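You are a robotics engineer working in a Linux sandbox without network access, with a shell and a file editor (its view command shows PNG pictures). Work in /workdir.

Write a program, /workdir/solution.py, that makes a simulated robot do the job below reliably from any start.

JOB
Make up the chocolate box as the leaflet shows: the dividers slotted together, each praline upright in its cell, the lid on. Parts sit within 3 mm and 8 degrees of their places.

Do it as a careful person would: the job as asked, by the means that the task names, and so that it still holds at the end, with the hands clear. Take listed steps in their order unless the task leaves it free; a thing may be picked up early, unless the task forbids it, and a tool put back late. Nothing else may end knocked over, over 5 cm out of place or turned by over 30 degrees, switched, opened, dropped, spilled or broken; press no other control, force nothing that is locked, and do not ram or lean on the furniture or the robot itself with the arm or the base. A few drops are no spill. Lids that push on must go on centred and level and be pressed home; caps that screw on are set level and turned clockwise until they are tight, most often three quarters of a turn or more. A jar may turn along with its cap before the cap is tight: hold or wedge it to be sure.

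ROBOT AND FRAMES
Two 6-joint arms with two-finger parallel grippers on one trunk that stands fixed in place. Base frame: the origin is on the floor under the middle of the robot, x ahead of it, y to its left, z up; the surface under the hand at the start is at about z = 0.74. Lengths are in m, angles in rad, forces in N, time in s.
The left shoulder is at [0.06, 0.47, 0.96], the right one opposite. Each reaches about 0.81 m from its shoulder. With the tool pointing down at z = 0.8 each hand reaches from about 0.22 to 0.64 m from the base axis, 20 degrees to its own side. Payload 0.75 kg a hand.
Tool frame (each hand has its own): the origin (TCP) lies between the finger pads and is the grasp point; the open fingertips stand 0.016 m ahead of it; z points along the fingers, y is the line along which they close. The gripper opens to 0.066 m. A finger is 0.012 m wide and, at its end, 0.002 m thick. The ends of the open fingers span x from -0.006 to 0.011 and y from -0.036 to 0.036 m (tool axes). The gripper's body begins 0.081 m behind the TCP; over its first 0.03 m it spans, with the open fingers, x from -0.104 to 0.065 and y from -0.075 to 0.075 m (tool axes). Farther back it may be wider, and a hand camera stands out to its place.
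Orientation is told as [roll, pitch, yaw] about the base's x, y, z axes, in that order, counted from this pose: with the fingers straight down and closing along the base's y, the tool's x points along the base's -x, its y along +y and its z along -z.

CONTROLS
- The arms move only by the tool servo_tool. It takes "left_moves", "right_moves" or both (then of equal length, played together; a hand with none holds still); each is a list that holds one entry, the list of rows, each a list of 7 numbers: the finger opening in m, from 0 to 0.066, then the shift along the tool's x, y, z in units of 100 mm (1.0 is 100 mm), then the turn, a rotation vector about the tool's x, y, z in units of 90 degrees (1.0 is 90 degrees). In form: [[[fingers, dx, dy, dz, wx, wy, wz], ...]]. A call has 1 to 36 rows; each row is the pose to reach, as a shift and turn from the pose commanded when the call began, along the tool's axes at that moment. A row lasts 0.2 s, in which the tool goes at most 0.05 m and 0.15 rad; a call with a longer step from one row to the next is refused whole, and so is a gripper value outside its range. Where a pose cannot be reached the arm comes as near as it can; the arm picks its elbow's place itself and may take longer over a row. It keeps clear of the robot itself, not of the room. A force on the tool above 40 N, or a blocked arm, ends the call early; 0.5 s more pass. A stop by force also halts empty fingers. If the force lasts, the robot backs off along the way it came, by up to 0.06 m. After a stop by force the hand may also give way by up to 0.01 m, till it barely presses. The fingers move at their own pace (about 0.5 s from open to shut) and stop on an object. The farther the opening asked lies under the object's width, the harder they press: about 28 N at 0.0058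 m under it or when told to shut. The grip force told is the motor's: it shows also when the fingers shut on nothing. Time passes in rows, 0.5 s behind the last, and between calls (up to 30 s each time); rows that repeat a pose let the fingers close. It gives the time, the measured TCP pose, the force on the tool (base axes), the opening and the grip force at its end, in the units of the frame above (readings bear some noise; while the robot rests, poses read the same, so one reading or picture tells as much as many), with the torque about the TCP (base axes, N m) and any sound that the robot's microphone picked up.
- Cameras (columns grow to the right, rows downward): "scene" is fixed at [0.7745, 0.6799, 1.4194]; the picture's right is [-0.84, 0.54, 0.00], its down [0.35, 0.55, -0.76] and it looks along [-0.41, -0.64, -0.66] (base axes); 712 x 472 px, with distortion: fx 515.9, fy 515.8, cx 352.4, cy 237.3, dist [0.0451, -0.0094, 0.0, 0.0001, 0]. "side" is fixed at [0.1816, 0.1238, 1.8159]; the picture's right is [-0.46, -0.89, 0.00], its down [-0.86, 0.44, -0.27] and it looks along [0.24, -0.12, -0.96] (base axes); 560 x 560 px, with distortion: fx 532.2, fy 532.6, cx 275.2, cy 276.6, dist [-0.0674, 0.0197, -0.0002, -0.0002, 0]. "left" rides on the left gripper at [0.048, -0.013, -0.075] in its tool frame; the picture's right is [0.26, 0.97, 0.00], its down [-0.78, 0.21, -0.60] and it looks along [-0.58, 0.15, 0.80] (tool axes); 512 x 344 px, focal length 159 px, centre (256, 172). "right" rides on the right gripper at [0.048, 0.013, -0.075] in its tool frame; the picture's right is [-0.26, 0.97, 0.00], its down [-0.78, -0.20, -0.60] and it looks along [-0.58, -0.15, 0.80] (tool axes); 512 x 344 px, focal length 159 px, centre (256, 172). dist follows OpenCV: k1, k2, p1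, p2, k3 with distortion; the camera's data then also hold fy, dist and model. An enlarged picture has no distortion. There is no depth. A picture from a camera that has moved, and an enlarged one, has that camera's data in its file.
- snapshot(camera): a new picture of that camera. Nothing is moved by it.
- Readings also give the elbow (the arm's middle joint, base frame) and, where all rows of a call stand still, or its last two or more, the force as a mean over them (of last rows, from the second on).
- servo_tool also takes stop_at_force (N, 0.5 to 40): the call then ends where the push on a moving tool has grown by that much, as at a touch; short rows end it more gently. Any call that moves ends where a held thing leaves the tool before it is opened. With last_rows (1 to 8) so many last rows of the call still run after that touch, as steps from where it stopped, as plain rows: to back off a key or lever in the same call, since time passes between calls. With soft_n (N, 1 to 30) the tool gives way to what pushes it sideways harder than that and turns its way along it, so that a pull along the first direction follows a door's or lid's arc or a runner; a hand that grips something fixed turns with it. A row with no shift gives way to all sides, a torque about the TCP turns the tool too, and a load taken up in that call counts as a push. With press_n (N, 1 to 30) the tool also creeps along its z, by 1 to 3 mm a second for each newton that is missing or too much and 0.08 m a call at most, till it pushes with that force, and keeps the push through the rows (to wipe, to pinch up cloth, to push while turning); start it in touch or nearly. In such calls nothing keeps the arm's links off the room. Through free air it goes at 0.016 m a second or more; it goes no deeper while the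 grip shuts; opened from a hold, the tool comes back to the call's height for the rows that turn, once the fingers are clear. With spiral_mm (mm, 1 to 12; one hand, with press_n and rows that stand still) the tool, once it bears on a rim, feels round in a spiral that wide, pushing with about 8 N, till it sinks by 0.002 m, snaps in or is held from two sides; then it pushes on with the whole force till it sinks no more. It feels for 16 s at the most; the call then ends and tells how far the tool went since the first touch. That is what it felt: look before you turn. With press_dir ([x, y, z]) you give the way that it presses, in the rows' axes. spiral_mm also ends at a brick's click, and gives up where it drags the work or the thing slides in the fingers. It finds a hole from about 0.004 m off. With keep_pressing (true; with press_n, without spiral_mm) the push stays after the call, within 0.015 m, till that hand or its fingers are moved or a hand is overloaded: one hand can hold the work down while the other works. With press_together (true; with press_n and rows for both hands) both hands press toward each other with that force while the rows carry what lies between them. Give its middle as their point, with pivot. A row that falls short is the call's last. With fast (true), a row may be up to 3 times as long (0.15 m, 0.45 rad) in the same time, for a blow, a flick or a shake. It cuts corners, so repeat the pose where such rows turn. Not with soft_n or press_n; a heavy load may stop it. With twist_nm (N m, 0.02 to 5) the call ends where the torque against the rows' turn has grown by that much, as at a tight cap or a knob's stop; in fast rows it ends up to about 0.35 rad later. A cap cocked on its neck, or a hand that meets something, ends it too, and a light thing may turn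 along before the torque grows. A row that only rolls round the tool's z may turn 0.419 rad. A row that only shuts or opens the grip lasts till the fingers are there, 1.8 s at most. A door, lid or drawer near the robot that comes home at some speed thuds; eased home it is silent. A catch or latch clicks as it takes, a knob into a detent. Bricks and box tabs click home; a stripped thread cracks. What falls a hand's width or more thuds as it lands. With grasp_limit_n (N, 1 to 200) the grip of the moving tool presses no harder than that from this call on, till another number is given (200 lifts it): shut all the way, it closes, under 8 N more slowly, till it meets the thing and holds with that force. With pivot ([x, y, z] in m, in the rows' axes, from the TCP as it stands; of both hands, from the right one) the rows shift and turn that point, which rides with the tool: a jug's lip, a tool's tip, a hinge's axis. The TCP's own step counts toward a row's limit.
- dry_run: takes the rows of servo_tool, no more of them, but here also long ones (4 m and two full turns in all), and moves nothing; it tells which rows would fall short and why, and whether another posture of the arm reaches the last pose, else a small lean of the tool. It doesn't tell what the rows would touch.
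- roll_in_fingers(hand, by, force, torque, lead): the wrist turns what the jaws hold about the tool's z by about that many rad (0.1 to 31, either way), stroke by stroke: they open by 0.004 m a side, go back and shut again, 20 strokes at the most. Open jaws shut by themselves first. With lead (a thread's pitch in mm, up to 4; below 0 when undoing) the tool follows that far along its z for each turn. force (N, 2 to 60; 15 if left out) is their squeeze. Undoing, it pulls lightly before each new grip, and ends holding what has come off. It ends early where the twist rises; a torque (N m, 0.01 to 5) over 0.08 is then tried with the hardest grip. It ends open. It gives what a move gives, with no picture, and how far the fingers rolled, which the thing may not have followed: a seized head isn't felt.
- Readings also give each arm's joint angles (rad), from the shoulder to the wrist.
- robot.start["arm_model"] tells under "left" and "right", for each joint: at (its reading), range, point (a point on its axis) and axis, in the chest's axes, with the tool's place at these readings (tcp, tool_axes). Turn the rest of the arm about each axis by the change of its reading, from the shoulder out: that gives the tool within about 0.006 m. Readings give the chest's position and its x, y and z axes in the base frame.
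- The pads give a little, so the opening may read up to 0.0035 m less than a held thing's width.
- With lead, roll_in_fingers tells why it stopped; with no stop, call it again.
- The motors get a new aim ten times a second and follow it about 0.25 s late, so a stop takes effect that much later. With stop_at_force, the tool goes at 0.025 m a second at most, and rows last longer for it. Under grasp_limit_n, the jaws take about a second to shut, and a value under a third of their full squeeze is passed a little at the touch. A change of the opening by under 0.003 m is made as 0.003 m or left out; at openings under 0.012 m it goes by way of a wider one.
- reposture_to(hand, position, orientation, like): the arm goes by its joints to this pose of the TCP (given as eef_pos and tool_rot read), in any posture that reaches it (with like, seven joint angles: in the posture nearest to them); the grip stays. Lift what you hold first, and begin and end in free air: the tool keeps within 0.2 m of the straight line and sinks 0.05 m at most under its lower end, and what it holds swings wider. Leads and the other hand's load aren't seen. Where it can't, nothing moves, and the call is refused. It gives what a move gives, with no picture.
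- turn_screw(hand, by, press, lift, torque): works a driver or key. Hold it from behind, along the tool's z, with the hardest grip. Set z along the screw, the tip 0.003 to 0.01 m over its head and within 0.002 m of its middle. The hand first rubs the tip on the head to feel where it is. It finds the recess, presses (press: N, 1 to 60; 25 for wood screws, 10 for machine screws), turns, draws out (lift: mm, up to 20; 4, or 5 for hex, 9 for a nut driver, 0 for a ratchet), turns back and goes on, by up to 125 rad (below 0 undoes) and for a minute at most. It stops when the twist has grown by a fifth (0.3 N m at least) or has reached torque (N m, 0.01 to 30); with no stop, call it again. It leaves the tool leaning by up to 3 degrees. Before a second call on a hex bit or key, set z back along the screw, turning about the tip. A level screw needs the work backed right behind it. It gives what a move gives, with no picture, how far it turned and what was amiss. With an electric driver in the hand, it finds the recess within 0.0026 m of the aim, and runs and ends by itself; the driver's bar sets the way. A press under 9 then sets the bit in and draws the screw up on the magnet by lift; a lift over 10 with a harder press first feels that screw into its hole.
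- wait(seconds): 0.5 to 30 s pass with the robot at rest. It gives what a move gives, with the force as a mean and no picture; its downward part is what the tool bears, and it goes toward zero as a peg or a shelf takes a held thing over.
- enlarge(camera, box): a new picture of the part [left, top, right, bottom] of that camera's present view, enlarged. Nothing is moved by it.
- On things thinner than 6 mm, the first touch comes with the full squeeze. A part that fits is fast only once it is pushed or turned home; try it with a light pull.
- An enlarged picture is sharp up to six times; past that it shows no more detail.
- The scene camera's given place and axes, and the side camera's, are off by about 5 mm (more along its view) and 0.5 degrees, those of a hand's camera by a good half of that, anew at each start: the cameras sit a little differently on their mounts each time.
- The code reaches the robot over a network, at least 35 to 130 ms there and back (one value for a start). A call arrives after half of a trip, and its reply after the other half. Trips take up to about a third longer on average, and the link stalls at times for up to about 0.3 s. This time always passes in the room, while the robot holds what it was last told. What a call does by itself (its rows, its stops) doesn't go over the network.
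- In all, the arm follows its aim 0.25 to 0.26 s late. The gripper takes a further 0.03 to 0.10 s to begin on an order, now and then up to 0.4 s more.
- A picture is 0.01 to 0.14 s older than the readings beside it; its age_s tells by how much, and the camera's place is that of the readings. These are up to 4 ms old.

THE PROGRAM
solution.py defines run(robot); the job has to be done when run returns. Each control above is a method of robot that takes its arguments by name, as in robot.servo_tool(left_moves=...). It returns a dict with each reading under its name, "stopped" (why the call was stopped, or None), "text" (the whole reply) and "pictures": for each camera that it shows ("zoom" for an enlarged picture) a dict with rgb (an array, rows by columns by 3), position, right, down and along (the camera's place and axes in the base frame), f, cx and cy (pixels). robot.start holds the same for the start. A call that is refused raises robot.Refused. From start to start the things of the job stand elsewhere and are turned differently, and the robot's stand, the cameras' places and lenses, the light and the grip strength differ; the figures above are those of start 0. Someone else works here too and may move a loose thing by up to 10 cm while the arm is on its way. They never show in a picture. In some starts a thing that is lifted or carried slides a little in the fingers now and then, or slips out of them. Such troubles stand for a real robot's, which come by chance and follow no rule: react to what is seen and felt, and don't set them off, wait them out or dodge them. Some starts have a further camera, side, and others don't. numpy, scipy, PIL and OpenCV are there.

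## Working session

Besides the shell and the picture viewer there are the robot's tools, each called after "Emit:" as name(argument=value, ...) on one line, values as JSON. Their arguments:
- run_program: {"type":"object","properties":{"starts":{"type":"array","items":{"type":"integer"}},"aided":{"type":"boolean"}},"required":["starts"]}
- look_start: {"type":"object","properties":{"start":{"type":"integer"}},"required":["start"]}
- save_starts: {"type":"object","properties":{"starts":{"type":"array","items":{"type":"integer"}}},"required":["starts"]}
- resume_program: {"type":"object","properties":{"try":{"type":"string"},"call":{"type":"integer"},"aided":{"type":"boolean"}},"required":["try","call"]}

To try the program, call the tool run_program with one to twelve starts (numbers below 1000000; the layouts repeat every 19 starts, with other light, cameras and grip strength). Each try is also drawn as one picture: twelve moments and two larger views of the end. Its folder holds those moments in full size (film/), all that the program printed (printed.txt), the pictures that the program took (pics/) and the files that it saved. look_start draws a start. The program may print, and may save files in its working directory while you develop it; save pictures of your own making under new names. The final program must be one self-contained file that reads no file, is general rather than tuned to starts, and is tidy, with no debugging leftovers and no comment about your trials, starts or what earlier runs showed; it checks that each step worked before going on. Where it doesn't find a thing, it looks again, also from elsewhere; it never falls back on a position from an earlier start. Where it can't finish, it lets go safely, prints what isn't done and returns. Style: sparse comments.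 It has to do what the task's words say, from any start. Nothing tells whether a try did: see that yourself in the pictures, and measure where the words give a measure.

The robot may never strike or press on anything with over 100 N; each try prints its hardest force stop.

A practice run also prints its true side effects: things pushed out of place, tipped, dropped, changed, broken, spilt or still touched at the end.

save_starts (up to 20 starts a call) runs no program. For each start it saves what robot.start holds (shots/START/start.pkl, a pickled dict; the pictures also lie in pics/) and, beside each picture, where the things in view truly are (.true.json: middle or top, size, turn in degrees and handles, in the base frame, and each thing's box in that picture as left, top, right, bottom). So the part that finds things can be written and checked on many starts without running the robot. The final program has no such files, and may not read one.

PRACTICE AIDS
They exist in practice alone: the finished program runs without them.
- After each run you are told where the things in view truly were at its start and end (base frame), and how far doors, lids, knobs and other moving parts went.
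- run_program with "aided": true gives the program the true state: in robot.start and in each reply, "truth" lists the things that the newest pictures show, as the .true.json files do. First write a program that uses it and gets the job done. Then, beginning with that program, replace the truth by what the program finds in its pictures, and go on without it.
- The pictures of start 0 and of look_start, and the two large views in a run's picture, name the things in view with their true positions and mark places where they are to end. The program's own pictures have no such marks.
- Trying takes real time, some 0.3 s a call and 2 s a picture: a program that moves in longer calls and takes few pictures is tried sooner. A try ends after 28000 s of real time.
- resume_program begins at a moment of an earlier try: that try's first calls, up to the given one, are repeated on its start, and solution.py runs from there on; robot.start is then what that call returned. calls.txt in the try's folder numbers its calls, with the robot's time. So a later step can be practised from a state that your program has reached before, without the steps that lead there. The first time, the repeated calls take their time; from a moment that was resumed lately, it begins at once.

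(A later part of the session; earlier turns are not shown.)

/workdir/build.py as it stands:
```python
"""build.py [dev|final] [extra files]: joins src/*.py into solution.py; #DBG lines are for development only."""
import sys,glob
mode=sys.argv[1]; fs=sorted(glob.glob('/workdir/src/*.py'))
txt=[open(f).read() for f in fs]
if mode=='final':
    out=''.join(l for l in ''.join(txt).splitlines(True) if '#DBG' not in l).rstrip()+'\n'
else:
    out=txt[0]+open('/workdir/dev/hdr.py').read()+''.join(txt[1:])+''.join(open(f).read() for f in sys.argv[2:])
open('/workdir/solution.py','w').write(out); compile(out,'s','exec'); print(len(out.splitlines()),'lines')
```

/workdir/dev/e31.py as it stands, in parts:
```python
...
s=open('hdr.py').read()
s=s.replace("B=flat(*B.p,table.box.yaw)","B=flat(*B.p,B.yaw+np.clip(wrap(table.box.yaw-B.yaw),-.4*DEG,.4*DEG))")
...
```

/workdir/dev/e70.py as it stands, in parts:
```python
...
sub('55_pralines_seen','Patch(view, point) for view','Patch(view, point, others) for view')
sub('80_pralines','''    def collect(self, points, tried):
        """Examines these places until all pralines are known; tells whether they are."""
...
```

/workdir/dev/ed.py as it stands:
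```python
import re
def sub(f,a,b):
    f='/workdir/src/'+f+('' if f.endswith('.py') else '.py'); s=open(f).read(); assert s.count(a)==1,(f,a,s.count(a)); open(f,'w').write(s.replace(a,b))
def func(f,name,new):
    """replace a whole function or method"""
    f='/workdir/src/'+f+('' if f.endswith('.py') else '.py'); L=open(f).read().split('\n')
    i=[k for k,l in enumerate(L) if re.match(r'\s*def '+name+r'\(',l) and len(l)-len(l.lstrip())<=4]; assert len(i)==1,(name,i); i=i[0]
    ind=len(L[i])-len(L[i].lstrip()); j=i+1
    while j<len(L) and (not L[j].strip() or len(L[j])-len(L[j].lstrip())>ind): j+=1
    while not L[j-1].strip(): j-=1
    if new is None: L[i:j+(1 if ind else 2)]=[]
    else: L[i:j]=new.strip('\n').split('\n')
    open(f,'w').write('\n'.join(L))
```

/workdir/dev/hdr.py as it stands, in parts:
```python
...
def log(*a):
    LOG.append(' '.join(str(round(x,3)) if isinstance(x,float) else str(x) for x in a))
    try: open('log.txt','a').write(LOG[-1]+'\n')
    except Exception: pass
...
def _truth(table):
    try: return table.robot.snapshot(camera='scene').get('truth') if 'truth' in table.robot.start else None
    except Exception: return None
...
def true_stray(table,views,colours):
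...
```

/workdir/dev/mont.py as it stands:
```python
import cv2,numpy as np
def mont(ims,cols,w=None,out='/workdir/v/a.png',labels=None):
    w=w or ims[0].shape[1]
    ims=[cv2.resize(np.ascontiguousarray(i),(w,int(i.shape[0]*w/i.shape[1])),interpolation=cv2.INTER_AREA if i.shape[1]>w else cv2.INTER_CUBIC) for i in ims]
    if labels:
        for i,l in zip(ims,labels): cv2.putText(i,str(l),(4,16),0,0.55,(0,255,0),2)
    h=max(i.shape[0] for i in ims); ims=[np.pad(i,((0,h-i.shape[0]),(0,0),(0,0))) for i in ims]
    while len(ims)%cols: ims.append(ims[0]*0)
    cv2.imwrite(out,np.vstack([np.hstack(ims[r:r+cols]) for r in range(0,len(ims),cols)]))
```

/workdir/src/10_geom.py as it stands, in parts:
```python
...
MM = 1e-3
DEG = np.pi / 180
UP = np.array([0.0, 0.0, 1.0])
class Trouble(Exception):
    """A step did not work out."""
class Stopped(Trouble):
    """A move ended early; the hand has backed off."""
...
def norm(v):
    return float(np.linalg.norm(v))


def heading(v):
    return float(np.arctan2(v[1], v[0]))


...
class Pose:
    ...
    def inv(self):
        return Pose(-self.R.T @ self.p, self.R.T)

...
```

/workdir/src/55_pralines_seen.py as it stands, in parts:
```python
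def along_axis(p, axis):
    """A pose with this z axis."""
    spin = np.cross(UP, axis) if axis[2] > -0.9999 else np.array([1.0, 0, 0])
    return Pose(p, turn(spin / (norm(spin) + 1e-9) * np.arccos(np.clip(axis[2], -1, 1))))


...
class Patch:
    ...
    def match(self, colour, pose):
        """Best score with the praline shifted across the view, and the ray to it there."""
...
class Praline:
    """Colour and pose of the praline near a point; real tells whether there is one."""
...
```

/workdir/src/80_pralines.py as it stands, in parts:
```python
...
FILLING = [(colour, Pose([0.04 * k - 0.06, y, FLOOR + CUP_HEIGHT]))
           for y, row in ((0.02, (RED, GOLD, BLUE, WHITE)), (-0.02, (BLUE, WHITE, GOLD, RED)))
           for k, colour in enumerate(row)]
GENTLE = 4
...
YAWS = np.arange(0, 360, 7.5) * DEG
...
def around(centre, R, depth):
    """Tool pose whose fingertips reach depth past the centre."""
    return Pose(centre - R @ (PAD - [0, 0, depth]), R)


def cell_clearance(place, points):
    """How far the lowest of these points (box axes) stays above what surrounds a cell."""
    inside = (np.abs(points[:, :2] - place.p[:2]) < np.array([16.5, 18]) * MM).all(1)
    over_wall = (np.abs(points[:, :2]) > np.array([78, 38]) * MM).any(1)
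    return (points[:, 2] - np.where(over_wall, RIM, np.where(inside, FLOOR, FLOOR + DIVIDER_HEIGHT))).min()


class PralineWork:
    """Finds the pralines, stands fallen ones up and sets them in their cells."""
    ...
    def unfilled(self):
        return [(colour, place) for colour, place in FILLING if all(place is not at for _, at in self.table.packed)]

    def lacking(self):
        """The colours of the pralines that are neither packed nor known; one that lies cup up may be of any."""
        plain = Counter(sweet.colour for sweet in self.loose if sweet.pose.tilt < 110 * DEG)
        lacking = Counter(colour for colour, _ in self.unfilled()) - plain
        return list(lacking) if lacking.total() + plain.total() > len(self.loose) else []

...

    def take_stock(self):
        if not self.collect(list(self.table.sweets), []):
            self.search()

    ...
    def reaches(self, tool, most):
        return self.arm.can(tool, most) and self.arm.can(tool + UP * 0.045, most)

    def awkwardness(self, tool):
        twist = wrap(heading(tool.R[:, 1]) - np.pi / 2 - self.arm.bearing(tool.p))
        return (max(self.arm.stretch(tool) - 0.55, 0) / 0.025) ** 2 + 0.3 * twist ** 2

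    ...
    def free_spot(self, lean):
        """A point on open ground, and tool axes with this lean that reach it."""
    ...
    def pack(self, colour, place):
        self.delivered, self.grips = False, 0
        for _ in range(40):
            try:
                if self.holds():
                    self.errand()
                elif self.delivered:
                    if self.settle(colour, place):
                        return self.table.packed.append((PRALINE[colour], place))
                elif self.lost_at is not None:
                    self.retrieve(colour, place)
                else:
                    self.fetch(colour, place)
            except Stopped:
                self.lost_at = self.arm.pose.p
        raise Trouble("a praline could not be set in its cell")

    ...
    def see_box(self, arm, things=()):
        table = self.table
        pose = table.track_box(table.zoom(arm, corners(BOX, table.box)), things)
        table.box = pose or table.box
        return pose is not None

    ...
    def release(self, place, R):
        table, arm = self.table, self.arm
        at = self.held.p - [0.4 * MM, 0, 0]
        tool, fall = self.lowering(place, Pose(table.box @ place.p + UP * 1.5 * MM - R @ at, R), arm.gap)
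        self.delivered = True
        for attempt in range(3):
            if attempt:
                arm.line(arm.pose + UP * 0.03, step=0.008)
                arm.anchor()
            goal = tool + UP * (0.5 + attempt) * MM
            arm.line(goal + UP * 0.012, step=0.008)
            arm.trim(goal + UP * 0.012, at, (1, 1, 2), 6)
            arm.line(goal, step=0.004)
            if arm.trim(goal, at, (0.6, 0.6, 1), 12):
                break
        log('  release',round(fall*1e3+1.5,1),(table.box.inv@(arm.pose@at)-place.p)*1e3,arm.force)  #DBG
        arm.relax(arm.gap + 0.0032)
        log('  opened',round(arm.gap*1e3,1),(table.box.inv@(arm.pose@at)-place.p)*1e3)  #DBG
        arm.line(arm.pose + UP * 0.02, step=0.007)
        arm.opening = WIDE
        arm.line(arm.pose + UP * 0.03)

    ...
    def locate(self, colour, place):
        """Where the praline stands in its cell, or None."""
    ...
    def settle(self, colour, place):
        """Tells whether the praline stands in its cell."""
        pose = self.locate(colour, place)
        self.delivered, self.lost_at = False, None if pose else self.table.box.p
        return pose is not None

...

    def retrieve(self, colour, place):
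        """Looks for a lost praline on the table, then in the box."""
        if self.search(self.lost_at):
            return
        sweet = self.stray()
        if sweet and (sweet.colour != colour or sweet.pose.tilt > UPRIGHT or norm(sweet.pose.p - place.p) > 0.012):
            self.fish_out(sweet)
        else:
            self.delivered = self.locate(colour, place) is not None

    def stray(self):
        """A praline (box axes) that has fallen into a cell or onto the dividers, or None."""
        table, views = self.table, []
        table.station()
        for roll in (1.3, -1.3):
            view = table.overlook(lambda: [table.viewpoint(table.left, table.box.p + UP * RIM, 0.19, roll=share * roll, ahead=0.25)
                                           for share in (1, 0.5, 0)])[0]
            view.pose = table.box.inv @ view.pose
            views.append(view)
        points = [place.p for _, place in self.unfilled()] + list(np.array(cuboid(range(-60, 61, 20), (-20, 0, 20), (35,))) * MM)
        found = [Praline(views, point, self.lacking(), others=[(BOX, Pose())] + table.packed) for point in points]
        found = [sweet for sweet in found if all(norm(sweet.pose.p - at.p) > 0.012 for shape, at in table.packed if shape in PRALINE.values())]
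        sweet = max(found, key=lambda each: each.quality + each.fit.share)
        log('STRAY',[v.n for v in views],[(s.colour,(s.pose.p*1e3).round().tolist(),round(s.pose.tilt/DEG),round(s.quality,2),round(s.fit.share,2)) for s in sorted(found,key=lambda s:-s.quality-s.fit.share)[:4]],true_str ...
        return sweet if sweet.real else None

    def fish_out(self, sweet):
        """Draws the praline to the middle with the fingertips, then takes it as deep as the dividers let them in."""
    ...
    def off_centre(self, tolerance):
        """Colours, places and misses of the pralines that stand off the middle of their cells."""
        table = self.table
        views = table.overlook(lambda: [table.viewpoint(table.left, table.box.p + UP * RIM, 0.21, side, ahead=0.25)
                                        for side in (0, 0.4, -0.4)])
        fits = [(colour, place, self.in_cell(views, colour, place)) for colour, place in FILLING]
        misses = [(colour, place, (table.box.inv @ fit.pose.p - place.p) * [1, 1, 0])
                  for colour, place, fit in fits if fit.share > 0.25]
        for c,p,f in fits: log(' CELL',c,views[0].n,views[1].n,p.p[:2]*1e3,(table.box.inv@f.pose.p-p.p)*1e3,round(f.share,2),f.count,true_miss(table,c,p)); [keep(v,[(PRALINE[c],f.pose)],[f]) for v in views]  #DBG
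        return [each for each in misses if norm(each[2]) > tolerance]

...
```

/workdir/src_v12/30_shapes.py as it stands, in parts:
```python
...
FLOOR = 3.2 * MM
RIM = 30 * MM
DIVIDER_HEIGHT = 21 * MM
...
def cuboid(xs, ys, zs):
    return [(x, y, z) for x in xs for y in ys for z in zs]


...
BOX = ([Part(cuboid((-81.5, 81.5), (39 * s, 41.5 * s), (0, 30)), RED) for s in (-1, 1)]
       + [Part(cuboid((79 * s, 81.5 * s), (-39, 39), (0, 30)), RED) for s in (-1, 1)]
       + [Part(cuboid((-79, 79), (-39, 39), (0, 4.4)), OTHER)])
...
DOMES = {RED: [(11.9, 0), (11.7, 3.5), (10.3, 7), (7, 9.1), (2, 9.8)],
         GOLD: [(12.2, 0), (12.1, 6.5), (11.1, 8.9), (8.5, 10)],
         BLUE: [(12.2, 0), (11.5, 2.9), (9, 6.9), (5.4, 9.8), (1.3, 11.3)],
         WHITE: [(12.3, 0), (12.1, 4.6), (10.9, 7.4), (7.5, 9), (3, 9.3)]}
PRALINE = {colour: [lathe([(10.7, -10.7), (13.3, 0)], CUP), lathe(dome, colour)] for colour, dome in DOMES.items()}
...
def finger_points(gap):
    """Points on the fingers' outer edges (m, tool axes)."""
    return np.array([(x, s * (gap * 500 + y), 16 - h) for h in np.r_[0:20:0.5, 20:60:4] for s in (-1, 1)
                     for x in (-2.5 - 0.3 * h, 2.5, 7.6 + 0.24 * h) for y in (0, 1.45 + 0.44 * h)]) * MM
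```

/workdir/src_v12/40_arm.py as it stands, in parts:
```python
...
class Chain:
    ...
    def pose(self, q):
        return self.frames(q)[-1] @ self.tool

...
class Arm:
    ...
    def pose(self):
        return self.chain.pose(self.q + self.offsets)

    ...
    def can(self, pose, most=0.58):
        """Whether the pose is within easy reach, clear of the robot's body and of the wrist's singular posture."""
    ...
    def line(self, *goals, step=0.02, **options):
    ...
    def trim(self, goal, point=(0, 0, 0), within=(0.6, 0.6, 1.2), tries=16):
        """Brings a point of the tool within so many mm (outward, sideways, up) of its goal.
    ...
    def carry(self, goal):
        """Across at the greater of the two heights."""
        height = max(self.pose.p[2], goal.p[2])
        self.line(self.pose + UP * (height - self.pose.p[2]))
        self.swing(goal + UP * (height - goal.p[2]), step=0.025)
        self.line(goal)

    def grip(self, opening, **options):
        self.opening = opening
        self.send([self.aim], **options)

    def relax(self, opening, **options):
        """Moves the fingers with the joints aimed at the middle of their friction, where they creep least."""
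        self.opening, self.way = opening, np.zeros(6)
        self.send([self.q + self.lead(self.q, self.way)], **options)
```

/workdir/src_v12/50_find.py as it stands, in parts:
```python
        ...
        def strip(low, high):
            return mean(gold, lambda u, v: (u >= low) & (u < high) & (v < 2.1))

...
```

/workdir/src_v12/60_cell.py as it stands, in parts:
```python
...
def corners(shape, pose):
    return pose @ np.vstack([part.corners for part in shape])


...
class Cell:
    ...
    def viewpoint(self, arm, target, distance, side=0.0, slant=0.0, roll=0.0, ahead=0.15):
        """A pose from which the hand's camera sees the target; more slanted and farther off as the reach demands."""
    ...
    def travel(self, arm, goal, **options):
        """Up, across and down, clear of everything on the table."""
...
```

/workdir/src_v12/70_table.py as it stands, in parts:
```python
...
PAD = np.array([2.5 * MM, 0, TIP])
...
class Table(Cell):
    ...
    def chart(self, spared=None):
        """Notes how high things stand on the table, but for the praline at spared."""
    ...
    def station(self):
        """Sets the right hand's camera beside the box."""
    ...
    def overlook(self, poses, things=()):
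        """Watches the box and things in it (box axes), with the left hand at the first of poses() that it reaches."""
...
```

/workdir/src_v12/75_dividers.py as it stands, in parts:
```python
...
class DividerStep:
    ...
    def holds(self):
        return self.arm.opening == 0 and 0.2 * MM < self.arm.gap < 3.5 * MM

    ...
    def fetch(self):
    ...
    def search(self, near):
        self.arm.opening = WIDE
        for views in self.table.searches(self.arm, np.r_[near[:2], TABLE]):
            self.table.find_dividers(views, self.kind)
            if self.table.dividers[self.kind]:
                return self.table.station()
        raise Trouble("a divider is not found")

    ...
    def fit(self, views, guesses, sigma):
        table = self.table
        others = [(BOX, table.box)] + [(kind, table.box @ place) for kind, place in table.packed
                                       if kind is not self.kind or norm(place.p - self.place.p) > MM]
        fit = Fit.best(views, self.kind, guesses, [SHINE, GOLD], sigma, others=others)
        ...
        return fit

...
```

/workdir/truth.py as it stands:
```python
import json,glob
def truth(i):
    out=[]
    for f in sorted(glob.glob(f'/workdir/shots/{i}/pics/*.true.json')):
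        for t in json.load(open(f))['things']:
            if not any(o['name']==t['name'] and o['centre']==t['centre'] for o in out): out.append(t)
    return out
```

```bash
cd /workdir; for s in 206 207 208 209 211 213 214 205; do echo "== $s"; grep -E "DROP|STRAY|FISH|STOP" runs/047_start$s/log.txt | sed -E 's/\), \(.*\)\] \(.TRUE./) TRUE/; s/; the commanded pose.*//' | cut -c1-150 | head -14; done
```

```text
== 206
DROP 0 1 [ 8. 18. 14.]
STRAY [122, 124] [(1, [27.0, 15.0, 15.0], 129, np.float32(0.87), 0.79) TRUE, [('red ', [27.0, 16.0, 15.0], 127)])
  FISH 21.8 -165 26.0 [28.63 15.37 24.53] [ 0.52 -1.63  1.82] 17.4 [-1.1  2.7 -1. ]
  FISH 21.8 -165 26.0 [27.04 15.89 24.45] [ 1.02 -0.03  1.75] 16.8 [ 2.9 -6.9 -0.2]
STRAY [127, 129] [(1, [24.0, 15.0, 15.0], 175, np.float32(0.86), 0.88) TRUE, [('red ', [26.0, 16.0, 15.0], 127)])
  FISH 21.4 -120 26.1 [25.67 15.78 23.93] [ 0.97 -1.37  1.23] 18.2 [ 3.7 -8.6 -0.7]
  FISH 21.4 -120 26.1 [24.12 15.32 24.27] [0.49 0.17 1.56] 13.7 [-4.1  5.7  0.6]
STRAY [132, 134] [(1, [28.0, 24.0, 15.0], 129, np.float32(0.95), 0.79) TRUE, [('red ', [28.0, 24.0, 15.0], 127)])
  FISH 22.0 -105 27.2 [28.1  24.14 22.76] [0.35 0.25 0.05] 21.0 [ 4.1 -6.8 -1.6]
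  FISH 22.0 -105 27.2 [27.65 24.45 23.78] [0.64 0.69 1.06] 20.2 [-4.6  8.6 -0.7]
STRAY [137, 139] [(1, [22.0, 17.0, 15.0], 128, np.float32(0.9), 0.85) TRUE, [('red ', [22.0, 17.0, 14.0], 126)])
  FISH 20.9 -135 26.9 [21.19 18.25 25.05] [-0.3  -0.61  1.04] 14.0 [ 4.9 -9.6 -1.6]
  FISH 20.9 -135 26.9 [23.12 18.83 24.62] [ 0.26 -2.55  4.42] 12.0 [-1.5  2.6  0. ]
STRAY [142, 144] [(1, [22.0, 17.0, 15.0], 128, np.float32(0.91), 0.78) TRUE, [('red ', [22.0, 17.0, 14.0], 126)])
== 207
DROP 0 1 [-70. -31.  14.]
STRAY [124, 126] [(1, [-50.0, -14.0, 15.0], 128, np.float32(0.83), 0.81) TRUE, [('red ', [-51.0, -15.0, 14.0], 127)])
  FISH 21.8 165 26.1 [-49.33 -14.6   24.23] [-0.28 -0.79  1.52] 18.1 [-0.6 -0.9  1.4]
  FISH 21.8 165 26.1 [-49.4  -14.54  24.56] [-0.25 -0.71  1.85] 16.5 [ 1.3 -2.7  1.2]
STRAY [129, 131] [(1, [-51.0, -14.0, 15.0], 128, np.float32(0.87), 0.85) TRUE, [('red ', [-50.0, -13.0, 14.0], 127)])
  FISH 21.7 165 26.1 [-51.03 -13.92  22.78] [-0.48  0.41  0.07] 24.3 [ 1.3 -4.4  0.6]
  FISH 21.7 165 26.1 [-50.56 -13.36  22.8 ] [0.22 0.2  0.09] 24.0 [ 1.9 -2.4 -0.1]
STRAY [134, 136] [(1, [-52.0, -15.0, 15.0], 128, np.float32(0.9), 0.91) TRUE, [('red ', [-52.0, -15.0, 14.0], 126)])
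  FISH 21.6 180 25.7 [-52.67 -18.81  26.66] [ 0.07  0.6  -1.35] 27.0 [ 0.5 -1.3 -2.4]
  FISH 21.6 180 25.7 [-51.35 -18.01  20.37] [ 1.23 -0.43 -0.64] 21.9 [ 1.1 -2.3  0.6]
DROP 4 3 [65. 15. 14.]
STRAY [162, 164] [(3, [67.0, 15.0, 35.0], 17, np.float32(0.61), 0.87) TRUE, [('blue', [68.0, 16.0, 35.0], 18)])
  FISH 8.1 -165 25.9 [66.87 15.72 30.95] [0.25 0.54 2.19] 25.1 [ 2.  -3.9  1. ]
  FISH 8.1 -165 25.9 [67.68 15.72 28.14] [ 0.5  -0.23 -0.62] 25.1 [-2.9  4.7  0.3]
== 208
DROP 0 1 [66. 10. 14.]
STRAY [122, 124] [(1, [55.0, 26.0, 15.0], 129, np.float32(0.92), 0.75) TRUE, [('red ', [55.0, 24.0, 15.0], 127), ('blue', [5.0, -77.0, 10.0], 137), ('
  FISH 21.7 105 26.2 [56.29 25.2  25.32] [ 0.98 -1.31  2.57] 21.8 [-1.1  0.4  2.8]
  FISH 21.7 105 26.2 [56.44 25.88 25.47] [ 1.45 -0.79  2.72] 17.5 [ 4.7 -5.5  0.9]
STRAY [127, 129] [(1, [51.0, 25.0, 15.0], 127, np.float32(0.73), 0.88) TRUE, [('red ', [52.0, 25.0, 14.0], 126), ('blue', [-0.0, -76.0, 10.0], 137), (
  FISH 21.9 105 26.1 [51.49 25.1  22.91] [ 0.09 -0.28  0.17] 25.4 [ 0.1  0.3 -0.3]
  FISH 21.9 105 26.1 [50.88 25.58 23.42] [-0.2   0.43  0.7 ] 25.2 [-5.6  6.  -1.6]
STRAY [132, 134] [(1, [55.0, 24.0, 15.0], 127, np.float32(0.82), 0.77) TRUE, [('red ', [54.0, 24.0, 14.0], 126), ('blue', [-1.0, -75.0, 10.0], 137), (
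  FISH 21.9 105 26.1 [54.26 24.4  22.95] [-0.07  0.83  0.23] 24.7 [ 7.4 -9.2 -1.3]
  FISH 21.9 105 26.1 [55.39 25.   23.39] [1.21 0.8  0.66] 22.3 [ 1.  -0.6 -0.9]
STRAY [137, 139] [(1, [57.0, 22.0, 15.0], 128, np.float32(0.63), 0.64) TRUE, [('red ', [57.0, 21.0, 14.0], 126), ('blue', [-8.0, -72.0, 10.0], 137), (
  FISH 21.9 105 25.9 [55.77 21.57 25.38] [-0.94 -0.38  0.86] 18.0 [ 2.7 -2.9 -2.6]
  FISH 21.9 105 25.9 [56.79 20.79 24.4 ] [-0.4  -1.54  1.66] 19.7 [ 1.3  0.4 -1.4]
STOP left stopped in row 4 (left hand): the held thing left the tool
== 209
DROP 2 3 [26. 18. 14.]
STRAY [140, 142] [(3, [26.0, 18.0, 14.0], 39, np.float32(0.41), 0.61) TRUE, [('blue', [26.0, 17.0, 14.0], 0)])
  FISH 21.8 180 25.9 [25.94 18.87 26.58] [0.41 0.36 0.06] 16.1 [ 0.9 -0.8 -0.1]
  FISH 21.8 180 25.9 [26.45 19.08 20.  ] [ 0.64 -0.14 -0.72] 17.5 [  6.6 -11.4   0.8]
STRAY [145, 147] [(3, [27.0, 19.0, 15.0], 28, np.float32(0.44), 0.7) TRUE, [('blue', [27.0, 17.0, 14.0], 0)])
  FISH 20.3 180 26.0 [26.3  19.34 27.34] [ 0.39  0.3  -0.68] 18.0 [ 2.6 -3.9 -2.4]
  FISH 20.3 180 26.0 [26.95 19.33 19.76] [ 0.41 -0.31 -0.77] 21.1 [ 2.8 -3.4  1.1]
STOP left stopped in row 4 (left hand): the held thing left the tool
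STRAY [150, 152] [(3, [26.0, 19.0, 15.0], 32, np.float32(0.37), 0.64) TRUE, [('blue', [26.0, 18.0, 14.0], 0)])
  FISH 20.5 180 26.0 [26.28 22.65 29.4 ] [ 3.75 -0.07  1.89] 25.2 [ 1.1 -1.3 -0.2]
  FISH 20.5 180 26.0 [29.18 28.64 29.79] [ 9.71 -3.03  9.31] 5.3 [-5.3 10.   0.7]
STRAY [155, 157] [(3, [26.0, 20.0, 14.0], 33, np.float32(0.43), 0.62) TRUE, [('blue', [27.0, 18.0, 14.0], 0)])
  FISH 22.2 -135 26.1 [26.05 20.54 25.25] [ 0.71 -0.08 -0.76] 20.4 [ 4.7 -6.6 -1.2]
  FISH 22.2 -135 26.1 [27.11 20.14 24.16] [ 0.31 -1.14  1.45] 11.5 [ 2.6 -4.4 -1.7]
== 211
DROP 0 1 [-24. -28.  14.]
STRAY [126, 128] [(1, [-26.0, -25.0, 14.0], 10, np.float32(0.9), 0.63) TRUE, [('red ', [-26.0, -25.0, 13.0], 0)])
  FISH 23.3 -105 26.2 [-26.53 -25.61  23.31] [-0.43  0.28  0.58] 22.1 [ 0.9 -2.4 -1.5]
  FISH 23.3 -105 26.2 [-26.09 -24.88  23.49] [ 0.32 -0.15  0.77] 21.4 [ 1.  -2.4  0.3]
STRAY [131, 133] [(1, [-26.0, -23.0, 14.0], 12, np.float32(0.93), 0.72) TRUE, [('red ', [-25.0, -23.0, 13.0], 0)])
  FISH 22.5 -105 26.0 [-25.98 -23.96  21.74] [-0.63  0.32 -0.97] 24.0 [ 4.3 -5.5 -1.3]
  FISH 22.5 -105 26.0 [-25.86 -23.76  21.94] [-0.43  0.21 -0.77] 23.3 [0.1 1.7 0.7]
STRAY [136, 138] [(1, [-25.0, -20.0, 13.0], 14, np.float32(0.93), 0.81) TRUE, [('red ', [-24.0, -20.0, 13.0], 0)])
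  FISH 23.3 -120 25.8 [-25.02 -17.18  24.6 ] [2.71 0.41 1.9 ] 20.2 [ 3.9 -5.9 -3.1]
  FISH 23.3 -120 25.8 [-23.56 -17.67  24.78] [ 2.23 -1.05  2.07] 13.0 [-0.2 -0.2 -0.6]
STRAY [141, 143] [(1, [-27.0, -18.0, 13.0], 13, np.float32(0.93), 0.7) TRUE, [('red ', [-26.0, -18.0, 13.0], 0)])
  FISH 23.5 180 26.1 [-25.92 -18.91  26.55] [-0.58 -1.31  0.02] 21.1 [ 0.1  1.  -1.5]
  FISH 23.5 180 26.1 [-24.75 -19.41  21.26] [-1.1  -2.46  0.02] 16.3 [ 0.6 -0.3  0.2]
STRAY [146, 148] [(1, [-27.0, -19.0, 14.0], 13, np.float32(0.92), 0.78) TRUE, [('red ', [-27.0, -19.0, 13.0], 0)])
== 213
DROP 0 1 [-59.  22.  14.]
STRAY [128, 130] [(1, [-59.0, 23.0, 15.0], 6, np.float32(0.91), 0.6) TRUE, [('red ', [-60.0, 23.0, 13.0], 0), ('whit', [57.0, -76.0, 16.0], 0)])
DROP 1 2 [-54.  15.  14.]
STRAY [135, 137] [(2, [-52.0, 9.0, 31.0], 32, np.float32(0.68), 0.77) TRUE, [('gold', [-52.0, 9.0, 30.0], 33), ('whit', [57.0, -76.0, 16.0], 0)])
  FISH 7.9 150 26.3 [-51.5    9.96  24.87] [0.67 0.34 0.15] 25.3 [ 2.1 -3.7  0.7]
  FISH 7.9 150 26.3 [-51.14  10.05  24.65] [ 1.02  0.24 -0.07] 25.7 [ 1.4 -2.8 -0.4]
DROP 2 3 [-30.   6.  14.]
STRAY [148, 150] [(3, [-28.0, 6.0, 35.0], 4, np.float32(0.67), 0.66) TRUE, [('blue', [-28.0, 6.0, 35.0], 7), ('whit', [57.0, -77.0, 16.0], 0)])
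  FISH 7.9 180 26.2 [-28.64   6.52  29.3 ] [-0.19  0.18 -0.06] 24.5 [-0.6  1.4 -0.7]
  FISH 7.9 180 26.2 [-28.28   6.88  29.61] [0.31 0.3  0.25] 24.0 [ 2.4 -3.7 -0.8]
DROP 3 4 [63. 19. 14.]
STRAY [161, 163] [(4, [63.0, 20.0, 15.0], 31, np.float32(0.51), 0.6) TRUE, [('whit', [62.0, 19.0, 13.0], 0), ('whit', [57.0, -77.0, 16.0], 0)])
  FISH 22.5 150 26.0 [65.69 20.13 30.19] [ 4.24 -0.28  3.67] 17.5 [ 4.6 -4.9 -0.9]
  FISH 22.5 150 26.0 [68.65 22.41 29.88] [7.96 0.16 7.17] 12.5 [ 6.  -4.6  2.8]
== 214
DROP 0 1 [ 38. -30.  14.]
STRAY [136, 138] [(1, [8.0, -20.0, 15.0], 128, np.float32(0.77), 0.75) TRUE, [('red ', [9.0, -21.0, 15.0], 127)])
  FISH 21.5 135 25.7 [  7.71 -20.63  26.68] [-0.46  0.34  0.18] 22.7 [-1.1  3.1 -1.6]
  FISH 21.5 135 25.7 [ 10.53 -19.05  25.55] [ 1.18 -2.44  2.84] 15.7 [ 1.2 -3.7  0.4]
STRAY [141, 143] [(1, [8.0, -21.0, 15.0], 127, np.float32(0.95), 0.76) TRUE, [('red ', [9.0, -21.0, 14.0], 126)])
  FISH 22.0 -120 27.2 [  8.45 -20.68  23.23] [-0.15 -0.37  0.51] 28.3 [-2.2  2.2 -1.8]
  FISH 22.0 -120 27.2 [  7.84 -21.25  21.62] [-0.72  0.23 -1.1 ] 18.9 [ 5.4 -9.7 -1.5]
STRAY [146, 148] [(1, [11.0, -13.0, 15.0], 127, np.float32(0.81), 0.79) TRUE, [('red ', [12.0, -13.0, 14.0], 126)])
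  FISH 21.8 165 25.9 [ 11.53 -13.    22.82] [ 0.19 -0.08  0.12] 25.5 [-1.7  2.   0.6]
  FISH 21.8 165 25.9 [ 11.77 -12.86  24.29] [ 0.33 -0.32  1.59] 22.4 [-2.   2.2  1.9]
STRAY [151, 153] [(1, [12.0, -14.0, 15.0], 127, np.float32(0.87), 0.75) TRUE, [('red ', [12.0, -14.0, 14.0], 126)])
  FISH 21.9 165 26.0 [ 12.99 -13.15  25.59] [ 0.8  -1.11  2.88] 27.6 [-3.9  7.9  0.1]
  FISH 21.9 165 26.0 [ 14.11 -13.13  24.71] [ 0.82 -2.23  2.  ] 16.8 [-1.5  2.6  0.5]
STRAY [156, 158] [(1, [13.0, -14.0, 15.0], 127, np.float32(0.81), 0.72) TRUE, [('red ', [13.0, -14.0, 14.0], 126)])
== 205
DROP 0 1 [ 51. -34.  14.]
STRAY [148, 150] [(1, [55.0, -12.0, 16.0], 119, np.float32(0.83), 0.85) TRUE, [('red ', [54.0, -12.0, 15.0], 119), ('gold', [36.0, -84.0, 12.0], 76), 
  FISH 20.8 180 25.9 [ 55.46 -12.07  24.73] [ 0.09 -0.74  2.01] 20.2 [-3.6  4.9 -1.4]
  FISH 20.8 180 25.9 [ 56.8  -11.7   24.78] [ 1.3  -1.42  2.05] 17.4 [ 4.3 -5.9  1.3]
STRAY [153, 155] [(1, [53.0, -14.0, 15.0], 126, np.float32(0.64), 0.85) TRUE, [('red ', [54.0, -14.0, 14.0], 126), ('gold', [36.0, -83.0, 12.0], 76), 
  FISH 22.1 180 26.5 [ 53.84 -13.96  23.7 ] [ 0.41 -0.19  0.97] 20.2 [ 0.7 -0.8 -0.3]
  FISH 22.1 180 26.5 [ 53.19 -14.35  22.5 ] [-0.33 -0.02 -0.22] 20.2 [ 2.7 -3.3 -0.4]
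STRAY [158, 160] [(1, [53.0, -14.0, 15.0], 126, np.float32(0.59), 0.81) TRUE, [('red ', [54.0, -15.0, 14.0], 126), ('gold', [38.0, -80.0, 12.0], 76), 
  FISH 22.2 180 26.7 [ 52.8  -14.77  23.79] [-0.6   0.16  1.06] 19.4 [-0.6  0.3 -1. ]
  FISH 22.2 180 26.7 [ 53.37 -15.23  22.98] [-0.53 -0.57  0.25] 19.5 [ 7.2 -8.5 -0.3]
STRAY [163, 165] [(1, [53.0, -15.0, 15.0], 126, np.float32(0.58), 0.81) TRUE, [('red ', [53.0, -15.0, 14.0], 126), ('gold', [39.0, -76.0, 12.0], 76), 
  FISH 22.1 180 26.6 [ 53.45 -15.28  23.9 ] [-0.31 -0.5   1.18] 20.3 [-1.3  2.2 -2. ]
  FISH 22.1 180 26.6 [ 52.31 -15.13  21.83] [-0.99  0.43 -0.9 ] 20.5 [-3.5  4.3 -1.1]
STRAY [168, 170] [(1, [53.0, -14.0, 15.0], 126, np.float32(0.57), 0.82) TRUE, [('red ', [53.0, -14.0, 14.0], 126), ('gold', [41.0, -71.0, 12.0], 76), 
```

```bash
cd /workdir && cat > dev/t_stray1.py <<'EOF'
import glob,re,ast
rows=[]
for f in sorted(glob.glob('/workdir/runs/04[7-9]*/log.txt')):
    for l in open(f):
        if l.startswith('STRAY'):
            l=re.sub(r'np.float32\(([^)]*)\)',r'\1',l)
            m=re.match(r"STRAY (\[.*?\]) (\[\(.*\)\]) \('TRUE', (.*)\)$",l.strip())
            F=eval(m[2]); T=[t for t in eval(m[3]) or [] if abs(t[1][0])<82 and abs(t[1][1])<42]
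            near=lambda s:any(sum((a-b)**2 for a,b in zip(s[1],t[1]))<15**2 for t in T)
            good=[s for s in F if near(s)]; bad=[s for s in F if not near(s)]
            rows.append((f.split('/')[3],m[1],T[:1],good[:1],bad[:1],F[0] in good))
print(len(rows))
print('true',sorted((round(r[3][0][3]+r[3][0][4],2),r[3][0][0],r[3][0][4]) for r in rows if r[3])[:12])
print('false',sorted(((round(r[4][0][3]+r[4][0][4],2),r[4][0]) for r in rows if r[4]),reverse=True)[:10])
for r in rows:
    if not r[5]: print(r)
import collections
print(collections.Counter((r[2][0][0],round(r[2][0][2]/10)*10,r[2][0][1][2]>20) for r in rows if r[2]))
print('tilt of upright',sorted((r[3][0][2],r[3][0][0]) for r in rows if r[2] and r[3] and r[2][0][2]==0)[-12:])
EOF
python3 dev/t_stray1.py | cut -c1-600
```

```text
207
true [(0.62, 2, 0.33), (0.77, 3, 0.4), (0.85, 3, 0.46), (0.86, 3, 0.49), (0.91, 1, 0.63), (0.91, 3, 0.5), (0.94, 3, 0.52), (0.94, 3, 0.56), (0.96, 3, 0.51), (0.97, 3, 0.57), (0.98, 3, 0.54), (0.98, 3, 0.59)]
false [(1.04, (4, [-58.0, 24.0, 8.0], 16, 0.42, 0.62)), (0.99, (4, [68.0, -18.0, 0.0], 24, 0.68, 0.31)), (0.97, (4, [68.0, -18.0, 0.0], 26, 0.61, 0.36)), (0.96, (4, [67.0, -20.0, 1.0], 22, 0.65, 0.31)), (0.84, (4, [66.0, -18.0, 7.0], 22, 0.68, 0.16)), (0.76, (4, [67.0, -21.0, 1.0], 17, 0.4, 0.36)), (0.76, (4, [66.0, -20.0, 5.0], 13, 0.6, 0.16)), (0.74, (1, [59.0, 15.0, 29.0], 108, 0.43, 0.31)), (0.71, (4, [65.0, -25.0, 4.0], 11, 0.38, 0.33)), (0.7, (4, [67.0, -27.0, 1.0], 30, 0.23, 0.47))]
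('047_start214', '[255, 257]', [('gold', [33.0, 0.0, 34.0], 0)], [(2, [35.0, 1.0, 36.0], 31, 0.29, 0.33)], [(4, [65.0, -19.0, 7.0], 11, 0.49, 0.15)], False)
Counter({('red ', 130, False): 116, ('red ', 0, False): 39, ('blue', 0, False): 18, ('blue', 90, False): 9, ('whit', 0, False): 8, ('blue', 140, False): 5, ('blue', 80, False): 2, ('red ', 120, False): 1, ('gold', 80, False): 1, ('whit', 40, True): 1, ('blue', 20, True): 1, ('red ', 20, True): 1, ('gold', 30, True): 1, ('blue', 10, True): 1, ('gold', 50, True): 1, ('gold', 0, True): 1, ('blue', 110, False): 1})
tilt of upright [(31, 4), (31, 4), (31, 4), (32, 3), (33, 3), (33, 3), (33, 4), (34, 3), (34, 4), (35, 3), (37, 3), (39, 3)]
```

```bash
cd /workdir/dev && cat > e71.py <<'EOF'
from ed import *
func('80_pralines','cell_clearance','''
def cell_clearance(place, points, spare=1):
    """How far the lowest of these points (box axes) stays above what surrounds a cell; spare widens the surroundings."""
    inside = (np.abs(points[:, :2] - place.p[:2]) < (19 - spare * np.array([2.5, 1])) * MM).all(1)
    over_wall = (np.abs(points[:, :2]) > (np.array([79, 39]) - spare) * MM).any(1)
    return (points[:, 2] - np.where(over_wall, RIM, np.where(inside, FLOOR, FLOOR + DIVIDER_HEIGHT))).min()
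''')
sub('80_pralines','''                elif self.delivered:
                    if self.settle(colour, place):
                        return self.table.packed.append((PRALINE[colour], place))
                elif self.lost_at is not None:
                    self.retrieve(colour, place)
                else:
                    self.fetch(colour, place)
''','''                elif self.lost_at is not None:
                    self.retrieve(colour, place)
                elif not self.delivered:
                    self.fetch(colour, place)
                elif self.settle(colour, place):
                    return self.table.packed.append((PRALINE[colour], place))
''')
sub('80_pralines','''        self.delivered = True
        for attempt''','''        self.delivered, self.lost_at = True, None
        for attempt''')
func('80_pralines','retrieve','''
    def retrieve(self, colour, place):
        """Looks for a lost praline on the table, unless it was lost over its cell, and then in the box."""
        if not self.delivered and self.search(self.lost_at):
            return
        for _ in range(8):
            sweet = self.stray()
            if not sweet or sweet.colour == colour and sweet.pose.tilt < 55 * DEG and norm(sweet.pose.p - place.p) < 0.011:
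                self.delivered, self.lost_at = self.delivered or self.locate(colour, place) is not None, None
                return
            self.delivered = False
            if self.fish_out(sweet):
                return
        raise Trouble("a praline could not be lifted out of the box")
''')
func('80_pralines','stray','''
    def stray(self):
        """A praline (box axes) that has fallen into a cell or onto the dividers, or None."""
        table, views = self.table, []
        table.station()
        for roll in (1.3, -1.3):
            views.append(table.overlook(0.19, [(0, roll * share) for share in (1, 0.5, 0)])[0])
            views[-1].pose = table.box.inv @ views[-1].pose
        points = [place.p for _, place in self.unfilled()]
        points += list(np.array(cuboid(range(-60, 61, 20), (-20, 0, 20), (35,))) * MM)
        found = [Praline(views, point, self.lacking() or DOMES, others=[(BOX, Pose())] + table.packed) for point in points]
        packed = [place.p for shape, place in table.packed if shape in PRALINE.values()]
        found = [sweet for sweet in found if sweet.real and 0.01 < sweet.pose.p[2] < 0.042
                 and all(norm(sweet.pose.p - other) > 0.015 for other in packed)]
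        log('STRAY',[v.n for v in views],[(s.colour,(s.pose.p*1e3).round().tolist(),round(s.pose.tilt/DEG),round(float(s.quality),2),round(s.fit.share,2)) for s in sorted(found,key=lambda s:-s.quality-s.fit.share)[:4]],true_stray(table,views,self.lacking()))  #DBG
        return max(found, key=lambda sweet: sweet.quality + sweet.fit.share, default=None)
''')
func('80_pralines','fish_out','''
    def deepest_grip(self, sweet, place):
        """Tool pose (box axes) and opening that reach as far down around the praline as its cell allows."""
        points = corners(PRALINE[sweet.colour], sweet.pose)
        for height in np.arange(sweet.pose.p[2] - 2 * MM, points[:, 2].max(), 0.5 * MM):
            grips = []
            for R in map(pointing_down, YAWS[::2]):
                cap = points[points[:, 2] > height - 2 * MM] @ R
                middle, gap = R @ (cap.min(0) + cap.max(0)) / 2, np.ptp(cap[:, 1]) + 1.5 * MM
                tool = around(np.r_[middle[:2], height], R, 0)
                if cell_clearance(place, tool @ finger_points(gap), 0) > -MM and self.reaches(self.table.box @ tool, 0.6):
                    grips.append((tool, gap))
            if grips:
                return min(grips, key=lambda grip: grip[1] / MM + self.awkwardness(self.table.box @ grip[0]))
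        raise Trouble("a praline is out of reach")

    def fish_out(self, sweet):
        """Lifts a praline out of the box, or else draws it to its cell's middle; tells whether it is held."""
        table, arm = self.table, self.table.left
        self.arm, self.lost_at = arm, table.box.p
        place = min((place for _, place in FILLING), key=lambda each: norm(each.p - sweet.pose.p))
        tool, gap = self.deepest_grip(sweet, place)
        miss = (tool @ PAD - place.p) * [1, 1, 0]
        table.chart()
        self.errand = partial(self.set_down, sweet.colour, *self.free_spot(0))
        arm.opening = gap
        table.travel(arm, table.box @ tool + UP * 0.03)
        if not self.see_box(arm):
            return False
        for shift, tries in ((UP * 0.012, 12), (0, 2)):
            arm.line(table.box @ (tool + shift), step=0.004)
            arm.trim(table.box @ (tool + shift), PAD, (0.6, 0.6, 0.8), tries)
        log('  FISH',round(tool.yaw/DEG),round(gap*1e3,1),round(arm.gap*1e3,1),tool@PAD*1e3,(table.box.inv@(arm.pose@PAD)-tool@PAD)*1e3,arm.force)  #DBG
        if (tool @ PAD - sweet.pose.p)[2] < 5 * MM or norm(miss) < 2 * MM:
            held = arm.pose.inv @ table.box @ sweet.pose
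            self.held = Pose(held.p * [1, 0, 1], held.R)
            arm.grip(0, grasp_limit_n=GENTLE)
            log('    shut',round(arm.gap*1e3,1),table.box.inv@(arm.pose@PAD)*1e3)  #DBG
        else:
            arm.line(table.box @ (tool + -miss), step=0.002)
            arm.trim(table.box @ (tool + -miss), PAD, (0.8, 0.8, 1.5), 4)
            log('    drawn',table.box.inv@(arm.pose@PAD)*1e3,arm.force)  #DBG
        if not self.holds():
            arm.relax(gap)
        arm.line(arm.pose + UP * 0.02, arm.pose + UP * 0.05, step=0.007)
        return self.holds()
''')
EOF
python3 e71.py; grep -n "overlook" -B3 -A4 ../src/75_dividers.py
```

```text
220-
221-    def inspect(self):
222-        """Where the divider stands, from its place."""
223:        views = self.table.overlook(self.outlooks, [(self.kind, self.place)])
224-        place = self.table.box @ self.place
225-        turned = [place @ flat(0, 0, 0, angle * DEG) for angle in (-13, -6, 6, 13) if self.kind is SHORT]
226-        fit = self.fit(views, shifted(place, up=(0, 5, 10)) + turned, IN_BOX)
227-        return place.inv @ fit.pose if fit.share > 0.5 else None
```

```bash
cd /workdir/dev && cat > e72.py <<'EOF'
from ed import *
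sub('80_pralines','table.overlook(0.19, [(0, roll * share) for share in (1, 0.5, 0)])[0]','self.from_above((0, roll), (0, roll / 2), (0, 0))[0]')
sub('80_pralines','''        views = table.overlook(lambda: [table.viewpoint(table.left, table.box.p + UP * RIM, 0.21, side, ahead=0.25)
                                        for side in (0, 0.4, -0.4)])
''','''        views = self.from_above((0, 0), (0.4, 0), (-0.4, 0))
''')
sub('80_pralines','''    def take_stock(self):
''','''    def from_above(self, *angles):
        """Both hands' views of the box, the left one's with the first of these sides and rolls that it reaches."""
        table = self.table
        return table.overlook(lambda: [table.viewpoint(table.left, table.box.p + UP * RIM, 0.21, side, roll=roll, ahead=0.25)
                                       for side, roll in angles])

    def take_stock(self):
''')
EOF
python3 e72.py; cat > x22.py <<'EOF'

_put=PralineWork.put
_drops=[]
def _drop_put(self,colour,place,R):
    table,arm=self.table,self.arm
    k=8-len(self.unfilled())
    rng=np.random.default_rng(int(abs(table.right.q[0])*1e6))
    if k not in _drops:
        _drops.append(k)
        own=rng.random()<0.2
        at=place.p+np.r_[rng.normal(0,0.005,2),0] if own else FILLING[rng.integers(8)][1].p+np.r_[rng.uniform(-.013,.013,2),0]
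        goal=Pose(table.box@at+UP*rng.uniform(.04,.055)-R@self.held.p,R)
        if arm.can(goal,.6):
            arm.carry(goal)
            arm.grip(0.04)
            log('DROP',k,colour,(at*1e3).round(),own)
            self.delivered=own
            raise Stopped('dropped')
    return _put(self,colour,place,R)
PralineWork.put=_drop_put
_search=PralineWork.search
def _quick(self,near=None):
    table=self.table
    if near is not None and self.lost_at is not None and table.packed:
        T=_truth(table) or []
        inside=[t for t in T if 'praline' in t['name'] and (np.abs((table.box.inv@np.array(t['centre']))[:2])<[.08,.04]).all()]
        if len(inside)>8-len(self.unfilled()): return False
    return _search(self,near)
PralineWork.search=_quick
_unfilled=PralineWork.unfilled
_steps=steps
def steps(table):
    S=_steps(table); sweets=S[2][1].__self__
    def some():
        order=np.random.default_rng(int(abs(table.right.q[0])*1e6)).permutation(8)[:4]
        for k in order: sweets.pack(*FILLING[k])
    return S[:-3]+[('the pralines',some)]
EOF
cd .. && python3 build.py dev dev/x22.py && cat > dev/t_stray2.py <<'EOF'
from dbg import *
class A:
    def awkwardness(s,t): return 0
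    def reaches(s,*a): return True
    class table: box=Pose()
class S: pass
for c,p,ax in [(1,(27,16,15),(.8,0,-.6)),(1,(20,20,15),(.8,0,-.6)),(1,(60,20,15),(.8,0,-.6)),(1,(60,20,15),(0,.8,-.6)),(1,(8,-21,15),(-.8,0,-.6)),(3,(20,20,14.2),(0,0,1)),(3,(60,20,14.2),(0,0,1)),(3,(66,25,14.2),(0,0,1)),(3,(60,20,15),(1,0,0)),(3,(67,15,35),(.3,0,.95)),(2,(-52,9,31),(.5,0,.85))]:
    s=S(); s.colour=c; s.pose=along_axis(np.array(p)*MM,np.array(ax)/norm(ax))
    place=min((pl for _,pl in FILLING),key=lambda e:norm(e.p-s.pose.p)); t=time.time()
    tool,gap=PralineWork.deepest_grip(A(),s,place); print(p,ax,tool@PAD*1e3,round(heading(tool.R[:,1])/DEG),round(gap*1e3,1),round(time.time()-t,2))
EOF
cd dev && OMP_NUM_THREADS=1 python3 t_stray2.py
```

```text
2453 lines
(27, 16, 15) (0.8, 0, -0.6) [28.05 16.   20.5 ] 90 24.5 0.18
(20, 20, 15) (0.8, 0, -0.6) [19.15 20.   15.5 ] 0 26.8 0.07
(60, 20, 15) (0.8, 0, -0.6) [60.  20.  17.5] 180 25.0 0.11
(60, 20, 15) (0, 0.8, -0.6) [60.  19.5 17. ] 90 25.9 0.1
(8, -21, 15) (-0.8, 0, -0.6) [  8. -21.  19.] 90 24.5 0.15
(20, 20, 14.2) (0, 0, 1) [20.  20.  15.7] 0 28.1 0.09
(60, 20, 14.2) (0, 0, 1) [60.  20.  16.7] 90 24.2 0.11
(66, 25, 14.2) (0, 0, 1) [66.  25.  22.2] 90 19.2 0.24
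(60, 20, 15) (1, 0, 0) [60.3 20.  16.5] 180 23.5 0.09
(67, 15, 35) (0.3, 0, 0.95) [66.62 15.   33.  ] 180 26.1 0.01
(-52, 9, 31) (0.5, 0, 0.85) [-51.13   9.    29.  ] -135 27.2 0.01
```

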